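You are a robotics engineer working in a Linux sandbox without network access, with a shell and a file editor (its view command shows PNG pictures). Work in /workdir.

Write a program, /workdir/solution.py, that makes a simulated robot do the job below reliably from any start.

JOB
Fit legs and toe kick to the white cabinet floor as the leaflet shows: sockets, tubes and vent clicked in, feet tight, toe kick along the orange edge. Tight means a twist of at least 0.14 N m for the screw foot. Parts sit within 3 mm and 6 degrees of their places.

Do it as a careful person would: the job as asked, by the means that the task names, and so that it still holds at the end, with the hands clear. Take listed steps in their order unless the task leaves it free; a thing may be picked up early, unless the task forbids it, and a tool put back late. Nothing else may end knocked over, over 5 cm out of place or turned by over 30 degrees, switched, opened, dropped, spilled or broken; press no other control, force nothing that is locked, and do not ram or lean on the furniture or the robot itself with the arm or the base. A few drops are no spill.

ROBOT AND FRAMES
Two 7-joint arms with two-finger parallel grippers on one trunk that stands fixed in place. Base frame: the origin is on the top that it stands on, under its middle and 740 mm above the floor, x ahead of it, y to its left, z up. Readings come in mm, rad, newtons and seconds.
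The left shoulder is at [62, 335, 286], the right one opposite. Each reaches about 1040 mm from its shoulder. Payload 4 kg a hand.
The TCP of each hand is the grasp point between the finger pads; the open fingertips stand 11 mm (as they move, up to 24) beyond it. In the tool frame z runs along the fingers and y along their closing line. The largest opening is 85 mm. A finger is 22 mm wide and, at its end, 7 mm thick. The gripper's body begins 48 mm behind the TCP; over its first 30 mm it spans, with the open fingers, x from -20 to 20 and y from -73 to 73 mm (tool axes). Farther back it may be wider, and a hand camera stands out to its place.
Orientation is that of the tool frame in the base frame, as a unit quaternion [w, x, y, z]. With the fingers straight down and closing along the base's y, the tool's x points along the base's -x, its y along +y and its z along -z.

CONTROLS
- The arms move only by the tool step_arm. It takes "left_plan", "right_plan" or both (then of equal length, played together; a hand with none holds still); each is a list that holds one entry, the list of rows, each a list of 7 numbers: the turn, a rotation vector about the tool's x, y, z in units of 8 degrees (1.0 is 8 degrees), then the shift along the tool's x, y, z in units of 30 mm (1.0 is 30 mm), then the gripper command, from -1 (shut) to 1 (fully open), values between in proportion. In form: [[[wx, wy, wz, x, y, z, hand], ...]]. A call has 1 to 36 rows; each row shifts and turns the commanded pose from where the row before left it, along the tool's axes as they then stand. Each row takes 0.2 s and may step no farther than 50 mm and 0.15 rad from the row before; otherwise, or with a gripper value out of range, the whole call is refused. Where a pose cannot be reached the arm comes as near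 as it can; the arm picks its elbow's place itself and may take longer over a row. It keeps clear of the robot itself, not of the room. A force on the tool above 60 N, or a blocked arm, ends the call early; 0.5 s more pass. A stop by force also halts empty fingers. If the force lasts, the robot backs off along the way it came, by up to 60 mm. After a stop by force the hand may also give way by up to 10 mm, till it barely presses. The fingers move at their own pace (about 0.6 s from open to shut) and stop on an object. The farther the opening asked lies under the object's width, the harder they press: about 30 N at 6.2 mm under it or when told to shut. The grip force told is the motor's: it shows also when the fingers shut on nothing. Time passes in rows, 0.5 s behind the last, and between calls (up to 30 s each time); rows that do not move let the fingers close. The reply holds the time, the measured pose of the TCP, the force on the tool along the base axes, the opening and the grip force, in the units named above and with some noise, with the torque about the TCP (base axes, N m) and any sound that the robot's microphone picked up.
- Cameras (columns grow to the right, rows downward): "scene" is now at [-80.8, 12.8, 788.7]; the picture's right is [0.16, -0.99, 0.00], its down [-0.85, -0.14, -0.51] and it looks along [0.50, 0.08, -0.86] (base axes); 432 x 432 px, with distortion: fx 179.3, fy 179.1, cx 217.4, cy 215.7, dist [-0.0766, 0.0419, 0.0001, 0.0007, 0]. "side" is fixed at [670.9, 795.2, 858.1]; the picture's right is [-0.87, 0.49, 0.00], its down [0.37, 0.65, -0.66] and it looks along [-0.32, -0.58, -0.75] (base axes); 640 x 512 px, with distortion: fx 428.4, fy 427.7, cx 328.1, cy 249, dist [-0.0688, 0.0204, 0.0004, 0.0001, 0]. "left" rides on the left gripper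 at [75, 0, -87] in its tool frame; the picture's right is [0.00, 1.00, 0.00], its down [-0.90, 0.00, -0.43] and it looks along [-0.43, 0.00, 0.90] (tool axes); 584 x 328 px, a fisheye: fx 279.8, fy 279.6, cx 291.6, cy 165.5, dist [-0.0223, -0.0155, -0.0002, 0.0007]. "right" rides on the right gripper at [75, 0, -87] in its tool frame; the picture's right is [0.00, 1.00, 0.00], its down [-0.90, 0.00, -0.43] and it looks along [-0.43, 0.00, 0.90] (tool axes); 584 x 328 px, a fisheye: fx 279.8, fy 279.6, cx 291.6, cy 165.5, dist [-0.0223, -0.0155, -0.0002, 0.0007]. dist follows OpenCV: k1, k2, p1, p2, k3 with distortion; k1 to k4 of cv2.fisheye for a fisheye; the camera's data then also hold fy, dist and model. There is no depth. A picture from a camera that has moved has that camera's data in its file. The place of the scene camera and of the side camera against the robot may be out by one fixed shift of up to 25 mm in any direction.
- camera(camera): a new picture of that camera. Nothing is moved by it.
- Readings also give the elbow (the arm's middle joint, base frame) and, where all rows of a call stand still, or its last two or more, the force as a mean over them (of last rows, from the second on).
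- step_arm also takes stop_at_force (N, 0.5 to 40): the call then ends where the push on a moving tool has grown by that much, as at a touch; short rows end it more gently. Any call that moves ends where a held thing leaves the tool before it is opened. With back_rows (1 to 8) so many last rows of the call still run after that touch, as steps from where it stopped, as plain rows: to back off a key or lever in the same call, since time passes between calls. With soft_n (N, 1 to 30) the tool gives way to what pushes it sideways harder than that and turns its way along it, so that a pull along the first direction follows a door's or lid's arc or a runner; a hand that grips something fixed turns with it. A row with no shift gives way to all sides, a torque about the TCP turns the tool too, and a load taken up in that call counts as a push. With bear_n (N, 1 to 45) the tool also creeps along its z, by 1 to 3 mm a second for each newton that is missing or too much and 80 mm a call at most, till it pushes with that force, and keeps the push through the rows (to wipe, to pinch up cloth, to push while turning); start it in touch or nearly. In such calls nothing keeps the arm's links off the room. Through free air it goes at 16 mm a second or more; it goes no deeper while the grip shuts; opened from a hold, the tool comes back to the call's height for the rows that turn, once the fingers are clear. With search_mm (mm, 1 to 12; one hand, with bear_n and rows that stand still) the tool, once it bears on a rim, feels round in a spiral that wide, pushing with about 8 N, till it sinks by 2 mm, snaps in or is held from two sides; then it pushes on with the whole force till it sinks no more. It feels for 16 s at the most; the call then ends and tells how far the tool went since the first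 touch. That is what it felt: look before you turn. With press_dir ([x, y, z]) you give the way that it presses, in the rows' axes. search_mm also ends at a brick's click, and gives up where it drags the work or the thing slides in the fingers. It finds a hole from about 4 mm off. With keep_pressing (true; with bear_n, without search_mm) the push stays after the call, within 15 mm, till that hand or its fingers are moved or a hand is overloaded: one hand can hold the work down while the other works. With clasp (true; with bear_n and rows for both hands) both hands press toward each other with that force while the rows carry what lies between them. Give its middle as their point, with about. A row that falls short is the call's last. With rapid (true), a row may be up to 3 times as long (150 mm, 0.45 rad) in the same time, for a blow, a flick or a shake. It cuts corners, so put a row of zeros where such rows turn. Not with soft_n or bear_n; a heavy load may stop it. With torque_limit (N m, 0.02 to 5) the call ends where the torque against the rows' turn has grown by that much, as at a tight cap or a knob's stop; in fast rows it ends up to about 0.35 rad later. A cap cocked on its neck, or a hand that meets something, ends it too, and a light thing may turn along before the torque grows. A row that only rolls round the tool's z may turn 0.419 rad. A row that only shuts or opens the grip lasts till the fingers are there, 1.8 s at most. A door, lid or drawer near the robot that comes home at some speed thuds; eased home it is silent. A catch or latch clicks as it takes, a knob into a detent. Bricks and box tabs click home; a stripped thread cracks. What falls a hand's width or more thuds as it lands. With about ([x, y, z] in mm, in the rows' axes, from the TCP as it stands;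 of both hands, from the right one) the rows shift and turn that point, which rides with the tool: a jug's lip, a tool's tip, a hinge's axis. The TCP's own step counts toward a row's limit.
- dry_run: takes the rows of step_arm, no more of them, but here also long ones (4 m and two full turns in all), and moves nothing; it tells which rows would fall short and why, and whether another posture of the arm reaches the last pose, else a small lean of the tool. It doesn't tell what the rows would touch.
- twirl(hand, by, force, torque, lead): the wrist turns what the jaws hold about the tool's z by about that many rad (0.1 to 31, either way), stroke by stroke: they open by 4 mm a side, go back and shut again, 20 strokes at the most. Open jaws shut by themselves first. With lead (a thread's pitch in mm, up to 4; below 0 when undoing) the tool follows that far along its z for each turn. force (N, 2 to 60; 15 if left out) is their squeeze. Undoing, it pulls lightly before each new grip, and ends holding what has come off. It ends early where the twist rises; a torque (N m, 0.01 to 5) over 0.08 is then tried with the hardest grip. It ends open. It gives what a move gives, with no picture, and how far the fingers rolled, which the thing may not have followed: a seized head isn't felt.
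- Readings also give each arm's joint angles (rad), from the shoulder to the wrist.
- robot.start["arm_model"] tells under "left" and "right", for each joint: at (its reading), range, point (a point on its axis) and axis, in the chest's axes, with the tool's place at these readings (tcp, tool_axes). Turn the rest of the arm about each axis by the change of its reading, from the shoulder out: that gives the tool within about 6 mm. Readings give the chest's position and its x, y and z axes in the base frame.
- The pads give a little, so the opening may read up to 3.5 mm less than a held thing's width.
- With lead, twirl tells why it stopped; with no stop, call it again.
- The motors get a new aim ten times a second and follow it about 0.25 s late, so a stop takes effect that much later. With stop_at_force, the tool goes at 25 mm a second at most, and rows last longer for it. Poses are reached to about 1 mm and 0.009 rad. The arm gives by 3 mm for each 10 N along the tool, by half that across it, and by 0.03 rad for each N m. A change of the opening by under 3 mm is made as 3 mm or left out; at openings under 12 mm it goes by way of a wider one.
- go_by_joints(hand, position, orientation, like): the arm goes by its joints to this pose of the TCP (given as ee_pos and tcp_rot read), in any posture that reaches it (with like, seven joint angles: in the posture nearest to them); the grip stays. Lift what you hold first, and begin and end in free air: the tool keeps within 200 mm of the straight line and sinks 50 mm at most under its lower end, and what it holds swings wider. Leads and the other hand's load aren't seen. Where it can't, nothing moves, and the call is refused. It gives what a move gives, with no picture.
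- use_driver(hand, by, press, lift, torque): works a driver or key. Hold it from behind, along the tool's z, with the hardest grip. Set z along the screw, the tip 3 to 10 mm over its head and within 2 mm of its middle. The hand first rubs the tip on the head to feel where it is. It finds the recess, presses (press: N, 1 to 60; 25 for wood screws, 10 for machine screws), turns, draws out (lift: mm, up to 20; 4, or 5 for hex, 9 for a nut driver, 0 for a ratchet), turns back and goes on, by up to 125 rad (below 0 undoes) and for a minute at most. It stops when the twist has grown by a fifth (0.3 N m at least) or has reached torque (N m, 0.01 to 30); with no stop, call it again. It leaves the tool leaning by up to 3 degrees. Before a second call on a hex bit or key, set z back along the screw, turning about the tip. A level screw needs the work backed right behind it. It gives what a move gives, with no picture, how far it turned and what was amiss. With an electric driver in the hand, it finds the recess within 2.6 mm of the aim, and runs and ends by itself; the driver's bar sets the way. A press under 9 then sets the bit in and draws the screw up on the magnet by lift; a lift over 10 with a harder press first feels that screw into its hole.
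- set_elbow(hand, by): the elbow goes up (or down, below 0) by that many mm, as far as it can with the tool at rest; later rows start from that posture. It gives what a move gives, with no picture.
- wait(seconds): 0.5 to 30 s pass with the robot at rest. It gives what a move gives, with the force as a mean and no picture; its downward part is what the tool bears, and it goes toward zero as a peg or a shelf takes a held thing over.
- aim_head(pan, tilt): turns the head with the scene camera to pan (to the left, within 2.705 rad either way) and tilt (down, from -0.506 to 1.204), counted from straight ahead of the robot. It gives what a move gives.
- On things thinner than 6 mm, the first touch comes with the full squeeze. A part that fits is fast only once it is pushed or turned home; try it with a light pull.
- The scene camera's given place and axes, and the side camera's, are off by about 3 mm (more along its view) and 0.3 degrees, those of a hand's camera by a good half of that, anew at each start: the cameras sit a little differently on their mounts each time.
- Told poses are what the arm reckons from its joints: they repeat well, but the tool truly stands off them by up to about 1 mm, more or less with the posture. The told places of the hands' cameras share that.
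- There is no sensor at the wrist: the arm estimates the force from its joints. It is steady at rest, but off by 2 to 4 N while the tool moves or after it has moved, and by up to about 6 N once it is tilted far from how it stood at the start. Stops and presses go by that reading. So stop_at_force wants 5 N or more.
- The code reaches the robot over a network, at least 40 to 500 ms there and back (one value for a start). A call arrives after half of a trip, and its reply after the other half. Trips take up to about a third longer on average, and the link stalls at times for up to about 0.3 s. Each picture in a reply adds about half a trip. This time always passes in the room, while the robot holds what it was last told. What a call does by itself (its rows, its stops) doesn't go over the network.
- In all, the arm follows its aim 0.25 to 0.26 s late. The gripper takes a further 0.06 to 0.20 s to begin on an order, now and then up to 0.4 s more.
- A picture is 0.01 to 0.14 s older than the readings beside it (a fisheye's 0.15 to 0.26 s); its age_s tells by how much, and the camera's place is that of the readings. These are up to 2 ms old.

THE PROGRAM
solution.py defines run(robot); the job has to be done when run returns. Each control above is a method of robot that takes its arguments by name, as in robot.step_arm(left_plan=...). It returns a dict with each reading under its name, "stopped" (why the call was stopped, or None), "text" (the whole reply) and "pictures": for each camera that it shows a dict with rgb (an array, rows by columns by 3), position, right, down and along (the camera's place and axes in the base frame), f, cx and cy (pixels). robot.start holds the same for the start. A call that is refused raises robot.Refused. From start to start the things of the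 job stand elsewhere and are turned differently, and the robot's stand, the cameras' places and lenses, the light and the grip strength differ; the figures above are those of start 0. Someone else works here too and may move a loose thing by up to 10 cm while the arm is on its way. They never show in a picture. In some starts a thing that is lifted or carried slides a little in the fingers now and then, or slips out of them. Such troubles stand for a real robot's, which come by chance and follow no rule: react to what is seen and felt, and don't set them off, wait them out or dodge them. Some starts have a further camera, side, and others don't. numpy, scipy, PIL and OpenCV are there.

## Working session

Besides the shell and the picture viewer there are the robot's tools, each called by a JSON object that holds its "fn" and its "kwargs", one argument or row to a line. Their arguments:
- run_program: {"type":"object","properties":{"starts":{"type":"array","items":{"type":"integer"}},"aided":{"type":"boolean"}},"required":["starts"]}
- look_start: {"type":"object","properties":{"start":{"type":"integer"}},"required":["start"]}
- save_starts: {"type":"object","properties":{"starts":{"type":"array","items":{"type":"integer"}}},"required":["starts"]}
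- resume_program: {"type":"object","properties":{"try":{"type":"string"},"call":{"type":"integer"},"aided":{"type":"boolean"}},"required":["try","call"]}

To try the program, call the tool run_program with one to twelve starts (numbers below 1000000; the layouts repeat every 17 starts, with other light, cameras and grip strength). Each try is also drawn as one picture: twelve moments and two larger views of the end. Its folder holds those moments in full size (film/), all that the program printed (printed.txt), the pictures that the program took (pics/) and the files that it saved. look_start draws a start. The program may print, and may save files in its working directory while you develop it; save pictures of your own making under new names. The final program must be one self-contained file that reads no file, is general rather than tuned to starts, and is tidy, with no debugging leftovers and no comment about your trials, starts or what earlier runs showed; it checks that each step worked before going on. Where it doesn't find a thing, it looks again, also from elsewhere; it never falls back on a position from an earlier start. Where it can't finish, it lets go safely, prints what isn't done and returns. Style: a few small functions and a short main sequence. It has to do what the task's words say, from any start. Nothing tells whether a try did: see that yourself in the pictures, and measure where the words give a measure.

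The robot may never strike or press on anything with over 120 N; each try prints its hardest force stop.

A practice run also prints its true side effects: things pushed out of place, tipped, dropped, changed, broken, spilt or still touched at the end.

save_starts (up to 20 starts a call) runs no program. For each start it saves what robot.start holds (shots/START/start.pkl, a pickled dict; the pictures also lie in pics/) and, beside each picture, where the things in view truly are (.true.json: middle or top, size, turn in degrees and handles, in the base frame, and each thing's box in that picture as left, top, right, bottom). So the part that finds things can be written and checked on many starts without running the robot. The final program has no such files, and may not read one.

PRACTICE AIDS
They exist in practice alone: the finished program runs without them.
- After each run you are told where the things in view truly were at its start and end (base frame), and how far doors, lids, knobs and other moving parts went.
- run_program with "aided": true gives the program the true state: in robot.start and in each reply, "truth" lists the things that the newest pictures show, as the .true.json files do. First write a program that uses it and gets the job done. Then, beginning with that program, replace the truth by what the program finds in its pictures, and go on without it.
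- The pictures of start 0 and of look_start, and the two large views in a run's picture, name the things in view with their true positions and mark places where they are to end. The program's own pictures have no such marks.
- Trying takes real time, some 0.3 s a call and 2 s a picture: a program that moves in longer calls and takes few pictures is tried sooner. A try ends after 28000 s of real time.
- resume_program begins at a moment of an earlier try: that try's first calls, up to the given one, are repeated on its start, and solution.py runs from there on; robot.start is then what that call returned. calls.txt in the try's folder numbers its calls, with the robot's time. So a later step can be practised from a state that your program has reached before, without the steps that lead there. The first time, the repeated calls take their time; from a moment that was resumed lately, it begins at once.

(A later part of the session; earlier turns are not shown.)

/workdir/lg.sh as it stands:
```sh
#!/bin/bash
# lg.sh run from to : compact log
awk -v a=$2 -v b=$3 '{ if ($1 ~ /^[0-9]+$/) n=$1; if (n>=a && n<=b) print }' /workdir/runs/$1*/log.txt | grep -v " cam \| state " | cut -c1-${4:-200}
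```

```bash
cd /workdir; cat src/d_vision.py src/e_find.py
```

```text
# ---------------------------------------------------------------- seeing

MAST = [box((-132, 66), (-34, 34), (70, 108), ROBOT), Round(46, 0, 0, 75, ROBOT)] + [
    box((-40 - 0.235 * z, 20 - 0.235 * z), (-28, 28), (108 + z, 148 + z), ROBOT) for z in range(0, 400, 40)]
# The brightness of a side and of a top in each shade, the table's being 1.
LEVELS = {GROUND: (1, 1), HOLLOW: (0.15, 0.15), SLOT: (0.5, 0.5), DARK: (0.15, 0.5), LIGHT: (0.7, 2.0),
          METAL: (0.25, 0.55), WHITE: (1.5, 2.4)}
# The usual step at edges that may go either way: the vent mirrors anything, and shadows are darker than the toe kick.
ANY_STEP = {VENT: 1.2, BOARD: 0.65}


def ramp(values, zero, one):
    return np.clip((values - zero) / (one - zero), 0, 1)


def robot_clouds(robot):
    """Clouds of points, each round a convex piece of the robot."""
    clouds = [solid.skin(20) for solid in MAST]
    ball = 56 * unit(box((-1, 1), (-1, 1), (-1, 1), ROBOT).skin(1))
    for hand, arm in robot.arms.items():
        clouds += [apply(robot.pose(hand), cloud) for cloud in finger_clouds(robot.width(hand))]
        clouds.append(Round(50, 0, 0, arm.shoulder[2] + 55, ROBOT, *arm.points[0, :2]).skin(30))
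        spine = robot.skeleton(hand)[:-3]
        clouds += [np.vstack([a + ball, b + ball]) for a, b in zip(spine, spine[1:])]
    return clouds


def finger_clouds(width):
    clouds = [solid.skin(8) for solid in finger_solids(width)]
    for i, side in ((2, -1), (5, 1)):
        link = box((-18, 18), (20 * side, 72 * side), (-90, -66), ROBOT)
        clouds[i] = np.vstack([clouds[i] - [0, 0, 7], link.skin(8)])
    return clouds + [box((-36, 36), (-40, 40), (-100, -82), ROBOT).skin(8)]


def told_pose(picture):
    pose = frame(*picture["position"])
    pose[:3, :3] = Rotation.from_matrix(np.transpose([picture["right"], picture["down"], picture["along"]])).as_matrix()
    return pose


class View:
    """A picture from a hand's fisheye camera."""

    def __init__(self, picture, hand, pose, hidden, panel):
        """hidden: clouds of points, each round a convex piece of the robot."""
        self.picture, self.hand, self.pose, self.hidden = picture, hand, pose, hidden
        self.scene = []     # known things that may hide the one looked for, or stand behind it
        red, green, blue = cv2.split(picture["rgb"].astype(np.float32))
        tint = green - (red + blue) / 2
        table = (tint > 0.12 * green) & (green > np.maximum(blue, 40))
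        level, cast = (np.median(green[table]), np.median(tint[table])) if table.sum() > 2000 else (100.0, 20.0)
        self.level, self.tint, self.warmth = green / level, tint / cast, (red - blue) / level
        self.lay_panel(panel)

    @property
    def eye(self):
        return self.pose[:3, 3]

    def project(self, points):
        x, y, z = np.moveaxis((points - self.eye) @ self.pose[:3, :3], -1, 0)
        radius = np.hypot(x, y) + 1e-9
        angle = np.minimum(np.arctan2(radius, z), 1.45)
        scale = angle * np.polyval([*self.picture["dist"][::-1], 1], angle ** 2) / radius
        lens = self.picture
        return np.stack([lens["f"] * x * scale + lens["cx"], lens["fy"] * y * scale + lens["cy"]], -1)

    def covered(self, clouds):
        mask = np.zeros(self.level.shape, np.uint8)
        for cloud in clouds:
            ahead = cloud[unit(cloud - self.eye) @ self.pose[:3, 2] > 0.15]
            if len(ahead) > 2:
                cv2.fillConvexPoly(mask, cv2.convexHull(np.round(self.project(ahead)).astype(np.int32)), 1)
        return mask

    @cached_property
    def free(self):
        """1 where the picture shows the room, 0 at its rim and where the robot is in the way."""
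        rows, columns = np.indices(self.level.shape)
        inside = np.hypot(columns - self.picture["cx"], rows - self.picture["cy"]) < 0.96 * self.picture["f"]
        return (inside & (cv2.dilate(self.covered(self.hidden), np.ones((5, 5))) == 0)).astype(np.float32)

    def hide(self, cloud):
        self.free *= cv2.dilate(self.covered([cloud]), np.ones((7, 7))) == 0

    def close_up(self):
        """The same view for what the hand holds, which only its own fingers can hide."""
        view = copy(self)
        view.hidden = [cloud for cloud in self.hidden if norm(cloud.mean(0) - self.eye) < 150]
        for name in ("free", "classes"):
            vars(view).pop(name, None)
        return view

    def lay_panel(self, panel):
        """Note where the cabinet floor's top lies in the picture."""
        self.on_panel = self.covered([] if panel is None else [apply(panel, PANEL_FACE)]).astype(np.float32)
        vars(self).pop("classes", None)

    @cached_property
    def classes(self):
        """How far each pixel is ground (table or cabinet floor), dark or light, and whether it counts."""
        ground = ramp(self.tint / np.maximum(self.level, 0.05), 0.35, 0.65) * ramp(self.level, 0.28, 0.45)
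        seen = self.on_panel * self.free > 0
        if seen.sum() > 500:
            ground = np.maximum(ground, seen * ramp(self.level / np.percentile(self.level[seen], 70), 0.8, 0.9))
        rest = (1 - ground) * ramp(abs(self.warmth) / np.maximum(self.level, 0.6), 0.3, 0.16)
        light = ramp(self.level, 0.65, 0.95)
        classes = np.dstack([ground, rest * (1 - light), rest * light, np.ones_like(light)])
        return (classes * self.free[..., None]).astype(np.float32)


def look_of(kind, pose):
    """What shows of a part that rests at this pose: a vent flat on the cabinet floor is as white as that."""
    return VENT_SLOTS if kind is VENT and abs(pose[2, 0]) > 0.8 and pose[2, 3] > PANEL_TOP else kind


def sample(image, pixels):
    return cv2.remap(image, pixels.astype(np.float32), None, cv2.INTER_LINEAR)


def cast(things, eye, rays):
    """The depth and shade that rays from the eye meet among these things."""
    depths, shades = np.full(rays.shape[:-1], np.inf), np.zeros(rays.shape[:-1], int)
    for thing in things:
        sight = thing.middle - eye
        near = sight @ sight - (rays @ sight) ** 2 < (thing.kind.radius + 1) ** 2
        if near.any():
            depth, shade = thing.kind.cast(apply(inv(thing.pose), eye[None])[0], rays[near] @ thing.pose[:3, :3])
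            shades[near] = np.where(depth < depths[near], shade, shades[near])
            depths[near] = np.minimum(depth, depths[near])
    return depths, shades


def expected_level(view, kind, pose, points):
    """How bright the view should be in line with these points of the part's frame; the table is 1."""
    probes = np.array([[0, 0, 0], [0.013, 0.007, 0], [0, 0.005, 0.011], [-0.004, 0.012, -0.006]])   # to tell a slope by
    spots = apply(pose, points + probes[:, None])
    rays = unit(spots - view.eye)
    depths, shades = cast([Thing(kind, pose), *view.scene], view.eye, rays)
    hits = rays * np.minimum(depths, 1e4)[..., None]
    normals = np.linalg.svd((hits - hits.mean(0)).swapaxes(0, 1))[2][:, 2]
    upward = ramp(-np.sign((normals * rays[0]).sum(1)) * normals[:, 2], 0.1, 0.9)
    side, top = np.transpose([LEVELS[shade] for shade in shades[0]])
    on_panel = (kind.name != PANEL.name) * sample(view.on_panel, view.project(spots[:1]))[0]
    top = np.minimum(top, 2.4 - 1.1 * on_panel)     # before the cabinet floor even a light part looks dim
    return np.where(shades[0], side + upward * (top - side), 1 + 1.3 * on_panel)


def unseen(view, thing):
    """The share of the thing's dark faces in whose place the view shows bare ground, and the share others hide."""
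    across = np.linalg.svd((thing.middle - view.eye)[None])[2][1:]
    points = thing.middle + thing.kind.radius * lattice(*2 * [np.linspace(-1.1, 1.1, 70)]) @ across
    rays = unit(points - view.eye)
    (depths, shades), (others, _) = cast([thing], view.eye, rays), cast(view.scene, view.eye, rays)
    ground, _, _, seen = sample(view.classes, view.project(points))[np.isin(shades, (HOLLOW, DARK))].sum(0)
    return ground / (seen + 20), (others < depths)[shades > 0].mean()


def outline(view, kind, pose):
    """Points of the part at which the view should show an edge, ways across it, and the step in brightness."""
    eye = apply(inv(pose), view.eye[None])[0]
    spacing = norm(eye - kind.middle) / 70
    points, ways = (np.vstack(some) for some in zip(*(solid.edges(spacing, eye) for solid in kind.solids)))
    across = unit(np.cross(ways, points - eye))
    before, after = (expected_level(view, kind, pose, points + 0.15 * side * across) for side in (-1, 1))
    shown = (abs(np.log(after / before)) > 0.5) & (sample(view.free, view.project(apply(pose, points))[None])[0] > 0.99)
    return points[shown], across[shown], (after - before)[shown]


def edge_profiles(view, kind, place, values, offsets):
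    """Edge strength across each point of the outline, and how each value moves those points, in pixels."""
    pose = place(view, values)
    points, across, steps = outline(view, kind, pose)
    if not len(points):
        return np.zeros((0, len(offsets))), np.zeros((0, len(values)))
    pixels = view.project(apply(pose, points))
    normals = unit(view.project(apply(pose, points + 0.1 * across)) - pixels)
    moves = [((view.project(apply(place(view, values + 0.01 * step), points)) - pixels) * normals).sum(1) / 0.01
             for step in np.eye(len(values))]
    normals = normals[:, None]
    line, sideways = pixels[:, None] + offsets[:, None] * normals, normals[..., ::-1] * [1, -1]
    rise = sum(way * sample(view.level, line + 0.7 * way * normals + side * sideways)
               for way, side in product((-1, 1), (-1, 0, 1))) / 3
    if kind in ANY_STEP:
        strength = abs(rise) / ANY_STEP[kind]
    else:
        strength = np.maximum(rise * np.sign(steps)[:, None], 0) / (abs(steps)[:, None] + 0.15)
    return strength * (sample(view.free, line) > 0.99), np.transpose(moves)


def fit(views, kind, place, spread, start=None):
    """Lay the part's outline on the edges in the views.

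    place(view, values) gives its pose; spread tells how far from zero each value may well be.
    Returns the values, the share of the outline that lies on edges, and the values' uncertainty.
    """
    spread = np.array(spread, float)
    values = np.zeros(len(spread)) if start is None else np.array(start, float)
    random = np.random.default_rng(0)
    for stage in range(4):
        span = 6 if stage or start is not None else 40
        offsets = np.arange(-span, span + 0.1, 0.5)
        strength, moves = map(np.vstack, zip(*(edge_profiles(view, kind, place, values, offsets) for view in views)))
        if len(moves) < 12:
            return values, 0.0, spread
        change = np.zeros(len(values))
        for scale in (1.0, 0.4, 0.15) if span > 6 else ():
            tries = change + scale * spread * random.normal(size=(1500, len(values))) * (np.arange(1500)[:, None] > 0)
            blurred = cv2.GaussianBlur(strength, (0, 1), 1 + 2 * scale)
            columns = np.clip(np.round(2 * (tries @ moves.T + span)).astype(int), 0, len(offsets) - 1)
            merit = (blurred / (blurred + 0.12))[np.arange(len(moves)), columns].mean(1)
            change = tries[np.argmax(merit - 0.008 * ((tries / spread) ** 2).sum(1))]
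        for window in (2.0, 1.5, 1.2, 1.0, 1.0, 1.0, 1.0, 1.0):
            nearby = np.exp(-0.5 * ((offsets - (moves @ change)[:, None]) / window) ** 2)
            energy = (nearby * strength ** 2).sum(1) + 1e-9
            found = (nearby * strength ** 2) @ offsets / energy
            trust = energy / (energy + 0.012 * nearby.sum(1)) / (1 + ((found - moves @ change) / (0.5 * window)) ** 2)
            stiffness = moves.T @ (trust[:, None] * moves) + np.diag(spread ** -2.0)
            change = np.linalg.solve(stiffness, moves.T @ (trust * found) - values / spread ** 2)
        values = values + change
    return values, float((trust > 0.3).mean()), np.sqrt(np.diag(inv(stiffness)))


def fit_resting(views, thing, spread=(3, 3, 5)):
    """The thing's pose slid and turned on its support to suit the views, and how well it then suits them."""
    middle, pose = thing.middle, thing.pose
    turns = len(thing.kind.yaws(pose, 30)) > 1

    def place(view, values):
        return frame(*middle + values[[0, 1, 3]], yaw=values[2] * turns) @ frame(*-middle) @ pose

    height = 3 if thing.kind is BOARD and len(views) > 1 else 1e-3
    values, share, _ = fit(views, look_of(thing.kind, pose), place, [*spread, height])
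    return place(None, values), share


def fit_leaning(views, thing):
    """The thing's pose shifted and tipped any way to suit the views, and how well it then suits them."""
    def place(view, values):
        return middle @ frame(*values) @ inv(middle) @ pose

    middle, pose = frame(*thing.middle), thing.pose
    for spread in ((5, 5, 6, 8, 12, 12), (2, 2, 2, 4, 4, 4)):
        values, share, _ = fit(views, look_of(thing.kind, pose), place, spread)
        pose = place(None, values)
    return pose, share


def likely_poses(views, guesses):
    """How a part may lie, going by the guesses, as (merit, thing): resting at any heading, or leaning on something."""
    def judged(guess, pose, share):
        thing = Thing(guess.kind, pose, 2, guess.belief)
        bare, hidden = np.mean([unseen(view, thing) for view in views], axis=0)
        return share - bare - 0.4 * hidden, thing

    found = []
    for guess in guesses:
        for yaw in guess.kind.yaws(guess.pose, 30):
            turned = Thing(guess.kind, frame(*guess.middle, yaw) @ frame(*-guess.middle) @ guess.pose)
            found.append(judged(guess, *fit_resting(views, turned, (4, 4, 10))))
    for _, guess in sorted(found, key=lambda entry: -entry[0])[:5]:
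        changes = [frame()]
        if guess.kind is SOCKET and guess.pose[2, 2] < 0.9:
            changes += [frame(yaw=30), frame(yaw=60)]
        if look_of(guess.kind, guess.pose) is VENT_SLOTS:
            changes += [frame(y=-14), frame(y=14)]
        for change in changes:
            changed = Thing(guess.kind, guess.pose @ change)
            pose, share = fit_leaning(views, changed)
            found += [judged(guess, *fit_resting(views, changed)), judged(guess, pose, share - 0.08)]
    return found


def fit_held(view, kind, tool, hold, spread):
    """The tool's pose in the held part's frame as the view shows it, and how well that suits the view.

    spread: for a level shift, a slide along the tool's x and its z, a turn between the pads and one about its own axis.
    """
    def place(view, values):
        x, y, along, deep, pitch, yaw = values
        return shifted(tool, x, y) @ frame(along, 0, 18 + deep, pitch=pitch) @ frame(z=-18) @ inv(hold) @ frame(yaw=yaw)

    values, share, _ = fit([view], kind, place, [spread[0], *spread])
    return inv(place(None, values)) @ tool, share


def peg_turn(view, tool, hold):
    """By how many degrees a held socket must be turned to have its pegs where the view shows them."""
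    pose = tool @ inv(hold)
    eye = apply(inv(pose), view.eye[None])[0]
    points = lattice(np.arange(-40, 40, 0.5), np.arange(-40, 40, 0.5), [0.0])[:, :, 0]
    pixels = view.project(apply(pose, points))
    shown = np.isinf(Round(25.6, 0, 10.7, 37, DARK).entry(eye, unit(points - eye))) & (sample(view.free, pixels) > 0.99)
    darkness = ramp(sample(view.level, pixels), 0.6, 0.35) * shown
    usual = cv2.blur(darkness, (41, 41)) / (cv2.blur(1.0 * shown, (41, 41)) + 1e-6)
    evidence = darkness * -np.log(np.clip(usual, 0.2, 1)) - (1 - darkness)      # a dark backdrop says nothing
    shown &= abs(norm(points, axis=-1) - 22) < 9

    def merit(turn):
        back = frame(yaw=-turn)
        spot = apply(back, eye[None])[0]
        return evidence[shown][SOCKET.cast(spot, unit(apply(back, points[shown]) - spot))[1] > 0].sum()

    rough = frame(yaw=-max(range(-44, 46, 2), key=merit)) @ hold
    return np.degrees(turn_of(hold @ inv(fit_held(view, SOCKET, tool, rough, (1, 0.2, 0.2, 0.01, 3))[0]))[2])


def chamfer_evidence(view, pose):
    """Above zero if the view shows the vent's chamfers at its foot, as the pose has them; below if at its top."""
    def place(view, values):
        return pose @ frame(z=19) @ frame(*values) @ frame(z=-19)

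    pose = place(None, fit([view], VENT, place, (0.5, 4, 1, 0.7, 0.7, 0.7))[0])
    eye, evidence = apply(inv(pose), view.eye[None])[0], 0.0
    for (a, b, sign), side, up in product(CHAMFER_LINES, (-1, 1), (-1, 1)):
        points = (np.linspace(a, b, 6) - VENT.middle) * [side, np.sign(eye[1]), up] + VENT.middle
        pixels = view.project(apply(pose, points))
        shown = VENT_CORE.cast(eye, unit(points - eye))[0] > norm(points - eye, axis=1) - 1
        if shown.all() and sample(view.free, pixels[None]).min() > 0.99:
            way = pixels[-1] - pixels[0]
            across = np.arange(-4, 4.1, 0.5)[:, None] * unit(way)[::-1] * [1, -1]
            profile = np.log(sample(view.level, pixels[:, None] + across).mean(0) + 0.15)
            slope = abs(profile[2:] - profile[:-2])
            peak = max((slope[5:-5] - (slope[2:-8] + slope[8:-2]) / 2).max(), 0)
            evidence += up * sign * (peak / (peak + 0.03) - 0.35) * min(norm(way) / 8, 1)
    return evidence


def calibrate(views, panel):
    """The cabinet floor's pose, and for each hand the shift and turn that its camera's pose needs."""
    def correction(hand, values):
        x, y, z, *angles = values[3:].reshape(2, 6)[HANDS.index(hand)]
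        return frame(x, y, z, *angles)

    def place(view, values):
        pose = panel @ frame(values[0], values[1], 0, values[2])
        return pose if view is None else view.pose @ inv(correction(view.hand, values)) @ inv(view.pose) @ pose

    values, _, _ = fit(views, PANEL, place, [3, 3, 1] + 2 * [2, 2, 2, 0.25, 0.25, 0.25], np.zeros(15))
    return place(None, values), {hand: correction(hand, values) for hand in HANDS}


# ---------------------------------------------------------------- finding things

PIXEL = 3.0
# What the sight of ground, of dark and of light says for each shade.
EVIDENCE = {GROUND: (1, -0.6, -1.5), SLOT: (-1, 1, 1), DARK: (-1, 1, -1), LIGHT: (-1, -0.3, 1), METAL: (-1, 0.3, 1),
            WHITE: (-1, -1, 1)}


def level_points(cells, z):
    return np.concatenate([cells, (z + 0 * cells[..., 0])[..., None]], -1)


@lru_cache(None)
def stencil(kind, rest, yaw):
    """The part as seen from above: for each layer of height, what each cell says for it."""
    pose = frame(yaw=yaw) @ kind.rests[rest]
    reach = np.ceil(abs(apply(pose, kind.points)[:, :2]).max(0) / PIXEL) + 4
    cells = level_points(PIXEL * lattice(*(np.arange(-n, n + 1) for n in reach)), 0)
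    eye = apply(inv(pose), np.array([[0, 0, 1e5]]))[0]
    depth, shades = kind.cast(eye, unit(apply(inv(pose), cells) - eye))
    heights = np.where(shades, 1e5 - depth, -1).astype(np.float32)
    margin = np.where(cv2.dilate(heights, disc(1)) < 0, cv2.dilate(heights, disc(3)), -1)
    heights = np.where(shades, heights, margin)
    shades[shades == HOLLOW] = DARK if kind is not PANEL else WHITE
    weights = np.zeros(shades.shape + (3,), np.float32)
    for shade in np.unique(shades):
        group = (shades == shade) & (heights >= 0)
        weights[group] = np.array(EVIDENCE[shade]) / group.sum() / len(np.unique(shades))
    layers = 8 * np.round(heights / 8)
    return {z: weights * (layers == z)[..., None] for z in np.unique(layers[heights >= 0])}


def best_views(views, thing, count=3):
    """The views that show the thing largest, from above and with the least in the way."""
    def merit(view):
        sight = view.eye - thing.middle
        shown = sample(view.free, view.project(thing.points[::7])[None]).mean()
        return shown ** 2 * sight[2] ** 2 / norm(sight) ** 4
    merits = np.array([merit(view) for view in views])
    return [views[i] for i in np.argsort(-merits)[:count] if merits[i] >= 0.15 * merits.max()]


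def support_under(panel, points):
    """The height of the table or the cabinet floor under the points."""
    if panel is None:
        return np.zeros(points.shape[:-1])
    return PANEL_TOP * (abs((points[..., :2] - panel[:2, 3]) @ panel[:2, :2]) < (113, 180)).all(-1)


class Search:
    """A search for parts in a stretch of the table, in the views laid over each other at several heights."""

    def __init__(self, views, panel, low, high):
        self.views, self.layers = views, {}
        self.cells = lattice(*(np.arange(a, b, PIXEL) for a, b in zip(low, high)))
        self.support = support_under(panel, self.cells)

    def layer(self, z):
        if z not in self.layers:
            points, total = level_points(self.cells, self.support + z), 1e-4
            for view in self.views:
                distance = norm(view.eye - points, axis=-1)
                weight = ((view.eye[2] - points[..., 2]) / distance) ** 6 * (400 / distance) ** 2
                total = total + weight[..., None] * sample(view.classes, view.project(points))
            self.layers[z] = (total[..., :3] / (total[..., 3:] + 0.02)).astype(np.float32)
        return self.layers[z]

    def scores(self, kind, rest, yaw):
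        total = 0
        for z, weights in stencil(kind, rest, yaw).items():
            rows, columns = np.array(weights.shape[:2]) // 2
            layer = cv2.copyMakeBorder(self.layer(z), rows, rows, columns, columns, cv2.BORDER_CONSTANT)
            total = total + cv2.matchTemplate(layer, weights, cv2.TM_CCORR)
        look = look_of(kind, shifted(kind.rests[rest], z=PANEL_TOP))
        return total if look is kind else np.where(self.support, self.scores(look, rest, yaw), total)

    def find(self, kind, count, barred=False, doubt=0.0):
        """Likely places of the part as (merit, thing), up to count for each resting pose.

        barred: cells to leave out. doubt: what a rare resting pose loses in merit; None leaves those out.
        """
        size, found = np.ptp(kind.points, axis=0).max(), []
        for rest, (_, _, rarity) in enumerate(kind.leans):
            if rarity != USUAL and doubt is None:
                continue
            best, headings = np.full(self.support.shape, -1.0), np.zeros(self.support.shape)
            for yaw in kind.yaws(kind.rests[rest], 5 if size > 100 else 15):
                scores = np.where(barred, -1, self.scores(kind, rest, yaw))
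                best, headings = np.maximum(best, scores), np.where(scores > best, yaw, headings)
            for _ in range(count):
                cell = np.unravel_index(best.argmax(), best.shape)
                if best[cell] < 0.12:
                    break
                pose = frame(*self.cells[cell], self.support[cell], headings[cell])
                thing = Thing(kind, pose @ kind.rests[rest], belief=float(rest == 0))
                views = best_views(self.views, thing)
                for spread in ((5, 5, 2) if size > 200 else (3, 3, 7), (1.5, 1.5, 1.5)):
                    thing.pose, share = fit_resting(views, thing, spread)
                found.append((best[cell] + share - (0 if rarity == USUAL else doubt), thing))
                best[norm(self.cells - self.cells[cell], axis=-1) < 28] = -1
        return sorted(found, key=lambda entry: -entry[0])


def footprint(thing, cells, margin):
    """Which cells of an even grid lie under the thing, or within the margin of it."""
    size = cells[1, 0, 0] - cells[0, 0, 0]
    mask = np.zeros(cells.shape[:2], np.uint8)
    corners = np.round((thing.points[:, :2] - cells[0, 0]) / size).astype(np.int32)
    cv2.fillConvexPoly(mask, cv2.convexHull(corners[:, ::-1].copy()), 1)
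    return cv2.dilate(mask, disc(margin / size)) > 0


def disc(radius):
    return cv2.getStructuringElement(cv2.MORPH_ELLIPSE, (2 * round(radius) + 1,) * 2)


def overlap(a, b):
    """Whether two things cannot both be where they are thought to be."""
    def depth(one, two):
        points = apply(inv(two.pose) @ one.pose, np.vstack([one.kind.middle, one.kind.points]))
        return (np.ptp(two.kind.points, axis=0) / 2 - abs(points - two.kind.middle)).min(1).max()
    return norm(a.middle - b.middle) < 220 and max(depth(a, b), depth(b, a)) > 7


def alike(a, b):
    return a.kind is b.kind and norm(a.middle - b.middle) < 8 and abs(a.pose[2, 2] - b.pose[2, 2]) < 0.2


def orange_side_first(views, panel):
    """The cabinet floor's pose, turned so that the orange edge lies toward its -x."""
    def orange(x):
        edge = apply(panel, lattice([x - 2, x, x + 2], np.arange(-70, 71, 10), [9, PANEL_TOP]).reshape(1, -1, 3))
        return sum((sample(view.warmth * view.free, view.project(edge)) > 0.8).sum() for view in views)
    return panel if orange(-113) >= orange(113) else panel @ frame(yaw=180)


def bare_cells(views, panel):
    """Which cells of the relief some view shows as bare table or cabinet floor."""
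    cells = Relief.cells()
    points = level_points(cells, support_under(panel, cells) + 2)
    bare = np.zeros(Relief.SHAPE, bool)
    for view in views:
        steep = unit(view.eye - points)[..., 2] > 0.6
        bare |= steep & (sample(view.classes[..., 0].copy(), view.project(points)) > 0.6)
    return bare


def table_and_leaflet(bare):
    """The cells of the table, and those under the leaflet: the one wide thing on it that is not the cabinet floor."""
    def filled(mask):
        count, labels, stats, _ = cv2.connectedComponentsWithStats(mask)
        if count < 2:
            return mask > 0
        largest = cv2.findNonZero((labels == 1 + stats[1:, cv2.CC_STAT_AREA].argmax()).astype(np.uint8))
        return cv2.fillConvexPoly(np.zeros_like(mask), cv2.convexHull(largest), 1) > 0

    table = filled(cv2.morphologyEx(bare.astype(np.uint8), cv2.MORPH_OPEN, disc(3)))
    hidden = (table & ~bare).astype(np.uint8)
    return table, filled(cv2.morphologyEx(hidden, cv2.MORPH_OPEN, np.ones((45, 130), np.uint8)))
```

```bash
cd /workdir; ./lg.sh 036_start309 515 1700 170 | grep -v "call \|step_arm\|go_by" | head -150
```

```text
515 1645 step r (372.7,-190.2,112.8) F(1,0,0) w38.2  
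  . fit_held 0.82 d(-1.1,-0.1,1.3)(0.0,-0.1,0.0) vent(331.7,-189.8,95.6) yaw-14.5 up-0.00 
  . fit_held 0.82 d(-1.1,-0.1,1.3)(0.0,-0.1,0.0) vent(331.6,-189.7,95.6) yaw-29.0 up-0.00 
  . chamfer_evidence -0.9 
  . destination vent(384.0,126.0,60.5) yaw-0.0 up0.00 final=False q(1.5,0.8,-0.0,1.8,1.3,1.1,-2.5) [11s]
518 1658 go_b r (367.1,125.9,372.0) F(2,-4,-3) w38.2  
519 1660 go_b r (367.0,125.6,171.3) F(0,-4,-4) w38.2  
  . fit_held 0.85 d(-0.0,0.3,-0.1)(0.0,-0.6,-0.0) vent(383.6,125.4,130.8) yaw-0.3 up0.00 
  . fit_held 0.85 d(-0.1,0.3,0.0)(0.0,-0.7,0.0) vent(383.6,125.4,130.6) yaw-0.3 up0.00 
  . chamfer_evidence -0.9 
  . destination vent(384.0,126.0,60.5) yaw135.0 up0.00 final=False q(0.4,1.0,0.0,1.3,-1.0,1.5,2.3) [4s]
522 1670 go_b r (367.2,125.4,492.4) F(1,-4,-4) w38.2  
523 1677 go_b r (327.3,33.3,221.2) F(-1,-1,0) w38.2  
524 1684 go_b r (395.8,114.2,221.6) F(2,1,0) w38.2  
525 1685 go_b r (395.5,114.4,170.9) F(3,1,0) w38.2  
  . fit_held 0.70 d(0.1,-0.1,-0.2)(0.0,0.0,-0.0) vent(383.7,126.1,130.5) yaw135.2 up-0.00 
  . fit_held 0.70 d(0.1,-0.1,-0.2)(-0.0,0.0,0.0) vent(383.7,126.1,130.5) yaw135.2 up-0.00 
  . chamfer_evidence 1.6 
528 1690 step r (396.2,113.9,115.8) F(3,1,1) w38.2 stop=8 
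529 1693 step r (396.1,114.1,100.4) F(3,1,2) w38.2 stop=6 
530 1694 step r (396.1,114.1,100.4) F(3,1,2) w47.9  
531 1696 step r (396.1,113.6,170.6) F(2,-0,1) w47.9  
  . gap after toe kick(233.5,-194.7,65.7) yaw2.6 up1.00 T(-1.5,-1.7,-0.3) y-87.0 t0
  . choose 2.2 left vent(384.0,126.0,60.5) yaw135.0 up0.00 fit=True w12 toolz(-0.61,-0.61,-0.50) hold(0,11,41) 
534 1702 go_b r (482.4,-335.0,260.3) F(2,-1,-1) w47.9  
535 1704 go_b r (179.8,-603.8,340.1) F(1,-1,-1) w47.9 dq(0.2,-0.0,0.2,0.0,0.0,0.0,-0.0)  
536 1706 step l (180.6,603.6,340.4) F(1,1,1) w22.0  
537 1709 go_b l (399.5,141.7,191.5) F(1,2,-0) w22.0  
538 1710 go_b l (400.5,141.8,141.8) F(2,2,-0) w22.0  
  . fit_resting 0.77 d(0.4,-0.4,-0.0) vent(384.5,125.5,60.5) yaw134.6 up0.00 
541 1716 step l (401.1,140.3,72.3) F(1,1,2) w22.0 stop=12 
542 1718 step l (401.0,140.5,72.3) F(1,2,2) w11.9  
543 1721 step l (400.5,140.5,142.8) F(2,0,0) w11.9  
  . fit_held 0.91 d(-0.1,-0.1,0.3)(-0.0,0.1,-0.0) vent(384.5,124.6,130.6) yaw134.7 up-0.00 
  . fit_held 0.91 d(-0.1,-0.1,0.3)(-0.0,0.1,-0.0) vent(384.5,124.6,130.6) yaw134.7 up-0.00 
  . chamfer_evidence 1.1 
  . destination vent(233.5,-194.7,90.7) yaw2.6 up1.00 final=True q(1.4,0.4,0.3,1.9,-0.9,0.5,-2.0) 
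546 1725 go_b l (400.7,140.9,343.1) F(2,2,-1) w11.9  
  !! TROUBLE it found no way there; nothing moved
548 1732 go_b l (336.1,-76.9,222.7) F(3,2,0) w11.9  
549 1740 go_b l (232.9,-182.1,183.3) F(2,2,0) w11.9  
  . gap INJECT vent at (-37.9,-44.7)
552 1745 step l (270.1,-224.7,218.6) F(2,1,-0) w11.9 stop=10 
553 1746 step l (270.1,-224.5,218.3) F(2,1,0) w25.9  
554 1747 step l (270.1,-224.5,218.3) F(2,1,0) w0.0  
  !! TROUBLE the vent has slipped out
  . gap PRINT Trying again: the vent has slipped out.
555 1752 go_b l (268.3,-292.6,226.0) F(2,2,-0) w0.0  
558 1757 go_b l (264.4,-182.5,225.9) F(1,0,3) w0.0  
  . find vent 0.59(273,-232,0) 0.43(367,-299,0) 0.43(290,-280,10) 0.43(391,-405,10) 0.42(429,-331,0) 0.41(271,-131,0) 0.41(338,-105,0) [5s]
561 1767 go_b l (482.4,352.1,290.4) F(0,-0,3) w0.0  
562 1771 go_b l (180.6,603.1,339.6) F(2,1,2) w0.0 dq(0.2,-0.0,0.2,0.0,0.0,-0.0,-0.0)  
563 1773 step r (179.7,-603.8,340.0) F(1,-1,-1) w85.3  
564 1778 go_b r (258.8,-232.1,222.4) F(0,-1,-1) w85.3  
567 1791 go_b r (281.2,-245.2,222.1) F(1,-1,-0) w85.3  
570 1798 go_b r (280.9,-218.8,222.9) F(0,-1,-1) w85.3  
  . find vent 0.32(259,-240,0) 0.17(291,-207,0) 
  . ranked gap INSPECT 0.18(273,-232,78,u0.00) 0.17(269,-241,78,u0.00) vent(273.7,-232.3,78.5) yaw-154.4 up0.00 
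573 1814 step r (280.9,-218.9,222.9) F(0,-1,-1) w85.3  
574 1823 go_b r (353.0,-299.8,170.8) F(-0,-2,-2) w85.3  
575 1824 go_b r (353.6,-300.1,120.5) F(1,-2,-0) w85.3  
578 1828 go_b r (353.9,-299.6,171.3) F(0,-1,-1) w85.3  
579 1839 go_b r (379.8,-308.5,170.1) F(2,-0,0) w85.3  
580 1840 go_b r (379.5,-308.6,120.2) F(1,-1,-1) w85.3  
583 1844 go_b r (379.4,-307.9,171.2) F(1,0,-0) w85.3  
584 1848 go_b r (371.8,-257.8,160.2) F(-3,-1,0) w85.3  
585 1849 go_b r (372.0,-258.0,111.1) F(0,-1,1) w85.3  
  . find vent 0.51(400,-288,0) 0.24(400,-283,10) 0.21(361,-306,0) 0.14(400,-283,-10) [4s]
  . ranked gap INSPECT 0.10(363,-306,78,u0.00) 0.06(403,-286,37,u1.00) vent(363.5,-306.3,78.5) yaw58.4 up0.00 
588 1875 step r (372.0,-258.1,110.9) F(0,-1,0) w85.3  
589 1876 go_b r (371.7,-257.7,160.7) F(-1,-2,-1) w85.3  
590 1881 go_b r (271.0,-270.6,178.7) F(1,-2,-1) w85.3  
593 1892 go_b r (301.5,-298.7,179.2) F(0,-0,-1) w85.3  
596 1899 go_b r (297.9,-267.0,189.3) F(-0,-1,-0) w85.3  
597 1901 go_b r (298.2,-267.2,139.2) F(0,-1,-0) w85.3  
  . find vent 0.41(297,-299,0) 0.26(304,-293,10) 0.23(299,-280,0) 0.16(304,-293,-10) 
  . ranked gap INSPECT 0.23(292,-285,76,u0.00) 0.22(298,-278,78,u0.00) vent(292.3,-285.2,76.1) yaw-137.8 up0.00 
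600 1922 go_b r (179.7,-603.5,339.8) F(-1,-1,-1) w85.3 dq(0.3,-0.0,0.3,0.0,0.0,0.0,-0.0)  
601 1927 go_b l (515.1,229.9,356.0) F(1,0,1) w0.0 dq(-0.5,0.0,-0.5,-0.0,0.0,0.0,-0.0)  
604 1933 go_b l (275.0,229.9,356.0) F(1,1,1) w0.0  
607 1939 go_b l (35.5,229.7,356.4) F(0,0,2) w0.0  
610 1947 go_b l (228.7,302.6,356.1) F(1,1,2) w0.0  
611 1952 go_b l (64.9,569.8,356.5) F(2,0,2) w0.0 dq(0.3,-0.0,0.3,0.0,0.0,0.0,-0.0)  
614 1956 go_b l (305.0,569.6,355.5) F(2,1,1) w0.0  
617 1961 go_b l (537.8,557.1,356.3) F(1,1,3) w0.0  
620 1966 go_b l (180.2,603.6,339.7) F(1,1,1) w0.0  
621 1973 go_b r (35.1,-450.2,355.5) F(-0,-1,-2) w85.3  
624 1979 go_b r (275.3,-449.7,356.2) F(0,-4,-4) w85.3  
627 1984 go_b r (515.2,-449.9,356.4) F(-0,-2,-2) w85.3  
630 1991 go_b r (515.3,-109.8,356.4) F(-0,-3,-3) w85.3  
633 1995 go_b r (275.0,-110.2,356.3) F(0,-3,-2) w85.3  
636 2000 go_b r (55.5,-149.5,332.2) F(2,-3,-3) w85.3 dq(-0.2,-0.0,-0.1,-0.0,-0.0,-0.0,0.0)  
637 2002 go_b r (35.9,-114.5,355.7) F(0,-3,-2) w85.3  
  . find vent 0.66(516,-509,0) 0.55(402,-545,10) 0.55(221,-54,0) 0.49(246,-328,0) 0.46(170,369,10) 0.45(224,-90,0) 0.43(-2,-759,10) [20s]
  . find vent 0.74(401,-538,0) 0.66(516,-509,0) 0.63(519,-542,0) 0.58(519,-449,0) 0.55(402,-545,10) 0.47(467,108,0) 0.46(170,369,10) [16s]
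640 2025 step r (35.9,-114.6,355.6) F(0,-3,-2) w85.3  
641 2027 go_b r (89.7,-129.8,349.6) F(-0,-2,-2) w85.3  
642 2032 go_b r (297.5,-168.3,244.3) F(0,-1,-2) w85.3  
643 2036 go_b r (386.1,-538.2,152.1) F(-0,-1,-2) w85.3  
644 2037 go_b r (386.7,-537.6,102.4) F(-1,-1,-2) w85.3  
647 2046 go_b r (409.2,-550.7,102.3) F(0,0,-1) w85.3  
650 2053 go_b r (408.9,-524.9,102.1) F(-0,-1,-0) w85.3  
  . find vent 0.60(400,-536,0) 0.20(378,-540,0) 0.16(383,-552,10) 0.06(383,-552,-10) [6s]
  . ranked gap INSPECT 0.31(400,-536,10,u-0.13) 0.31(400,-536,10,u0.13) vent(400.6,-536.7,10.9) yaw-89.1 up-0.13 
653 2072 go_b r (180.0,-603.9,340.3) F(-1,0,-2) w85.3  
654 2077 go_b l (475.3,307.3,298.1) F(2,1,2) w0.0  
655 2081 go_b l (191.8,-180.3,234.2) F(2,1,3) w0.0  
  . fit_resting 0.44 d(2.0,1.6,0.0) cabinet floor(334.9,-188.3,9.0) yaw2.7 up1.00 T(0.9,-0.3,0.0) y-87.0 t0 
  . fit_resting 0.44 d(2.0,1.6,0.0) cabinet floor(334.9,-188.2,9.0) yaw2.7 up1.00 T(0.9,-0.2,0.0) y-87.0 t0 
  . fit_resting 0.42 d(-0.2,0.1,0.0) cabinet floor(334.7,-188.1,9.0) yaw2.6 up1.00 T(0.7,-0.1,0.0) y-87.0 t0 
  . measure_board gap measured (-99.1,-0.2,21.7)  clip(-70.6,-124.5,32.0) y0 t0  clip(-68.6,124.8,32.0) y0 t0 board(-99.1,0.2,66.0) y0 t0 [19s]
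  !! TROUBLE no way to grasp a vent
  . gap PRINT Trying again: no way to grasp a vent.
658 2092 go_b l (193.9,-178.7,234.5) F(1,1,2) w0.0  
  . fit_resting 0.45 d(0.1,-0.1,0.0) cabinet floor(334.8,-188.2,9.0) yaw2.7 up1.00 T(0.8,-0.2,0.0) y-87.0 t0 
  . fit_resting 0.45 d(0.1,-0.1,0.0) cabinet floor(334.8,-188.2,9.0) yaw2.7 up1.00 T(0.8,-0.2,0.0) y-87.0 t0 
  . fit_resting 0.42 d(0.0,0.2,0.0) cabinet floor(334.8,-188.1,9.0) yaw2.6 up1.00 T(0.8,-0.1,0.0) y-87.0 t0 
  . measure_board gap measured (-99.1,-0.3,21.7)  clip(-70.6,-124.5,32.0) y0 t0  clip(-68.6,124.8,32.0) y0 t0 board(-99.1,0.2,66.0) y0 t0 [13s]
661 2099 go_b l (585.6,110.7,356.2) F(1,0,1) w0.0  
664 2103 go_b l (344.9,109.8,356.4) F(3,1,2) w0.0  
667 2109 go_b l (106.2,115.7,355.7) F(1,2,2) w0.0  
670 2118 go_b l (135.0,450.0,356.0) F(2,0,2) w0.0  
673 2122 go_b l (374.0,444.7,356.1) F(1,1,2) w0.0  
676 2127 go_b l (602.5,435.7,355.9) F(2,2,4) w0.0  
679 2133 go_b l (180.2,603.5,340.2) F(2,0,2) w0.0 dq(0.2,-0.0,0.2,0.0,0.0,0.0,-0.0)  
680 2137 go_b r (105.1,-570.5,356.0) F(-0,-2,-3) w85.3  
683 2142 go_b r (346.0,-570.3,356.0) F(-1,-3,-4) w85.3  
686 2146 go_b r (585.6,-569.5,356.5) F(0,-3,-3) w85.3  
689 2152 go_b r (584.7,-230.0,355.9) F(-0,-3,-4) w85.3  
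692 2156 go_b r (344.9,-230.1,356.1) F(-0,-2,-3) w85.3  
  !! TROUBLE it found no way there; nothing moved
696 2161 go_b r (184.3,-173.8,350.0) F(0,-2,-3) w85.3  
  !! TROUBLE it found no way there; nothing moved
698 2164 go_b r (127.6,-197.3,363.3) F(-1,-2,-2) w85.3  
  !! TROUBLE it found no way there; nothing moved
700 2165 go_b r (111.9,-214.2,375.2) F(0,-2,-3) w85.3  
  !! TROUBLE it found no way there; nothing moved
702 2167 step r (105.3,-230.0,390.7) F(1,-2,-3) w85.3  
  . find vent 0.55(262,-42,0) 0.54(224,-59,0) 0.52(508,169,10) 0.43(401,-47,0) 0.41(591,400,10) 0.41(389,-295,0) 0.38(702,400,10) [7s]
  . find vent 0.89(401,-536,0) 0.66(443,-494,0) 0.52(508,169,10) 0.52(269,244,0) 0.45(250,-34,0) 0.42(508,169,-10) 0.41(591,400,10) [12s]
705 2188 step r (105.3,-229.9,390.6) F(1,-2,-3) w85.3  
706 2192 go_b r (238.3,-179.6,264.6) F(-1,-0,-1) w85.3  
707 2197 go_b r (386.6,-536.8,153.0) F(-1,-2,-2) w85.3  
708 2198 go_b r (386.0,-536.6,102.3) F(1,-1,-1) w85.3  
711 2206 go_b r (408.7,-549.6,102.9) F(2,-0,-1) w85.3  
714 2214 go_b r (408.9,-523.9,103.2) F(0,-0,-0) w85.3  
  . find vent 0.57(400,-536,0) 0.26(399,-547,10) 0.23(377,-537,0) 0.15(399,-547,-10) 
  . ranked gap INSPECT 0.31(400,-537,10,u0.14) 0.27(400,-537,10,u-0.14) vent(400.4,-537.3,10.5) yaw-89.1 up0.14 
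  !! TROUBLE no way to grasp a vent
  . gap PRINT Trying again: no way to grasp a vent.
```

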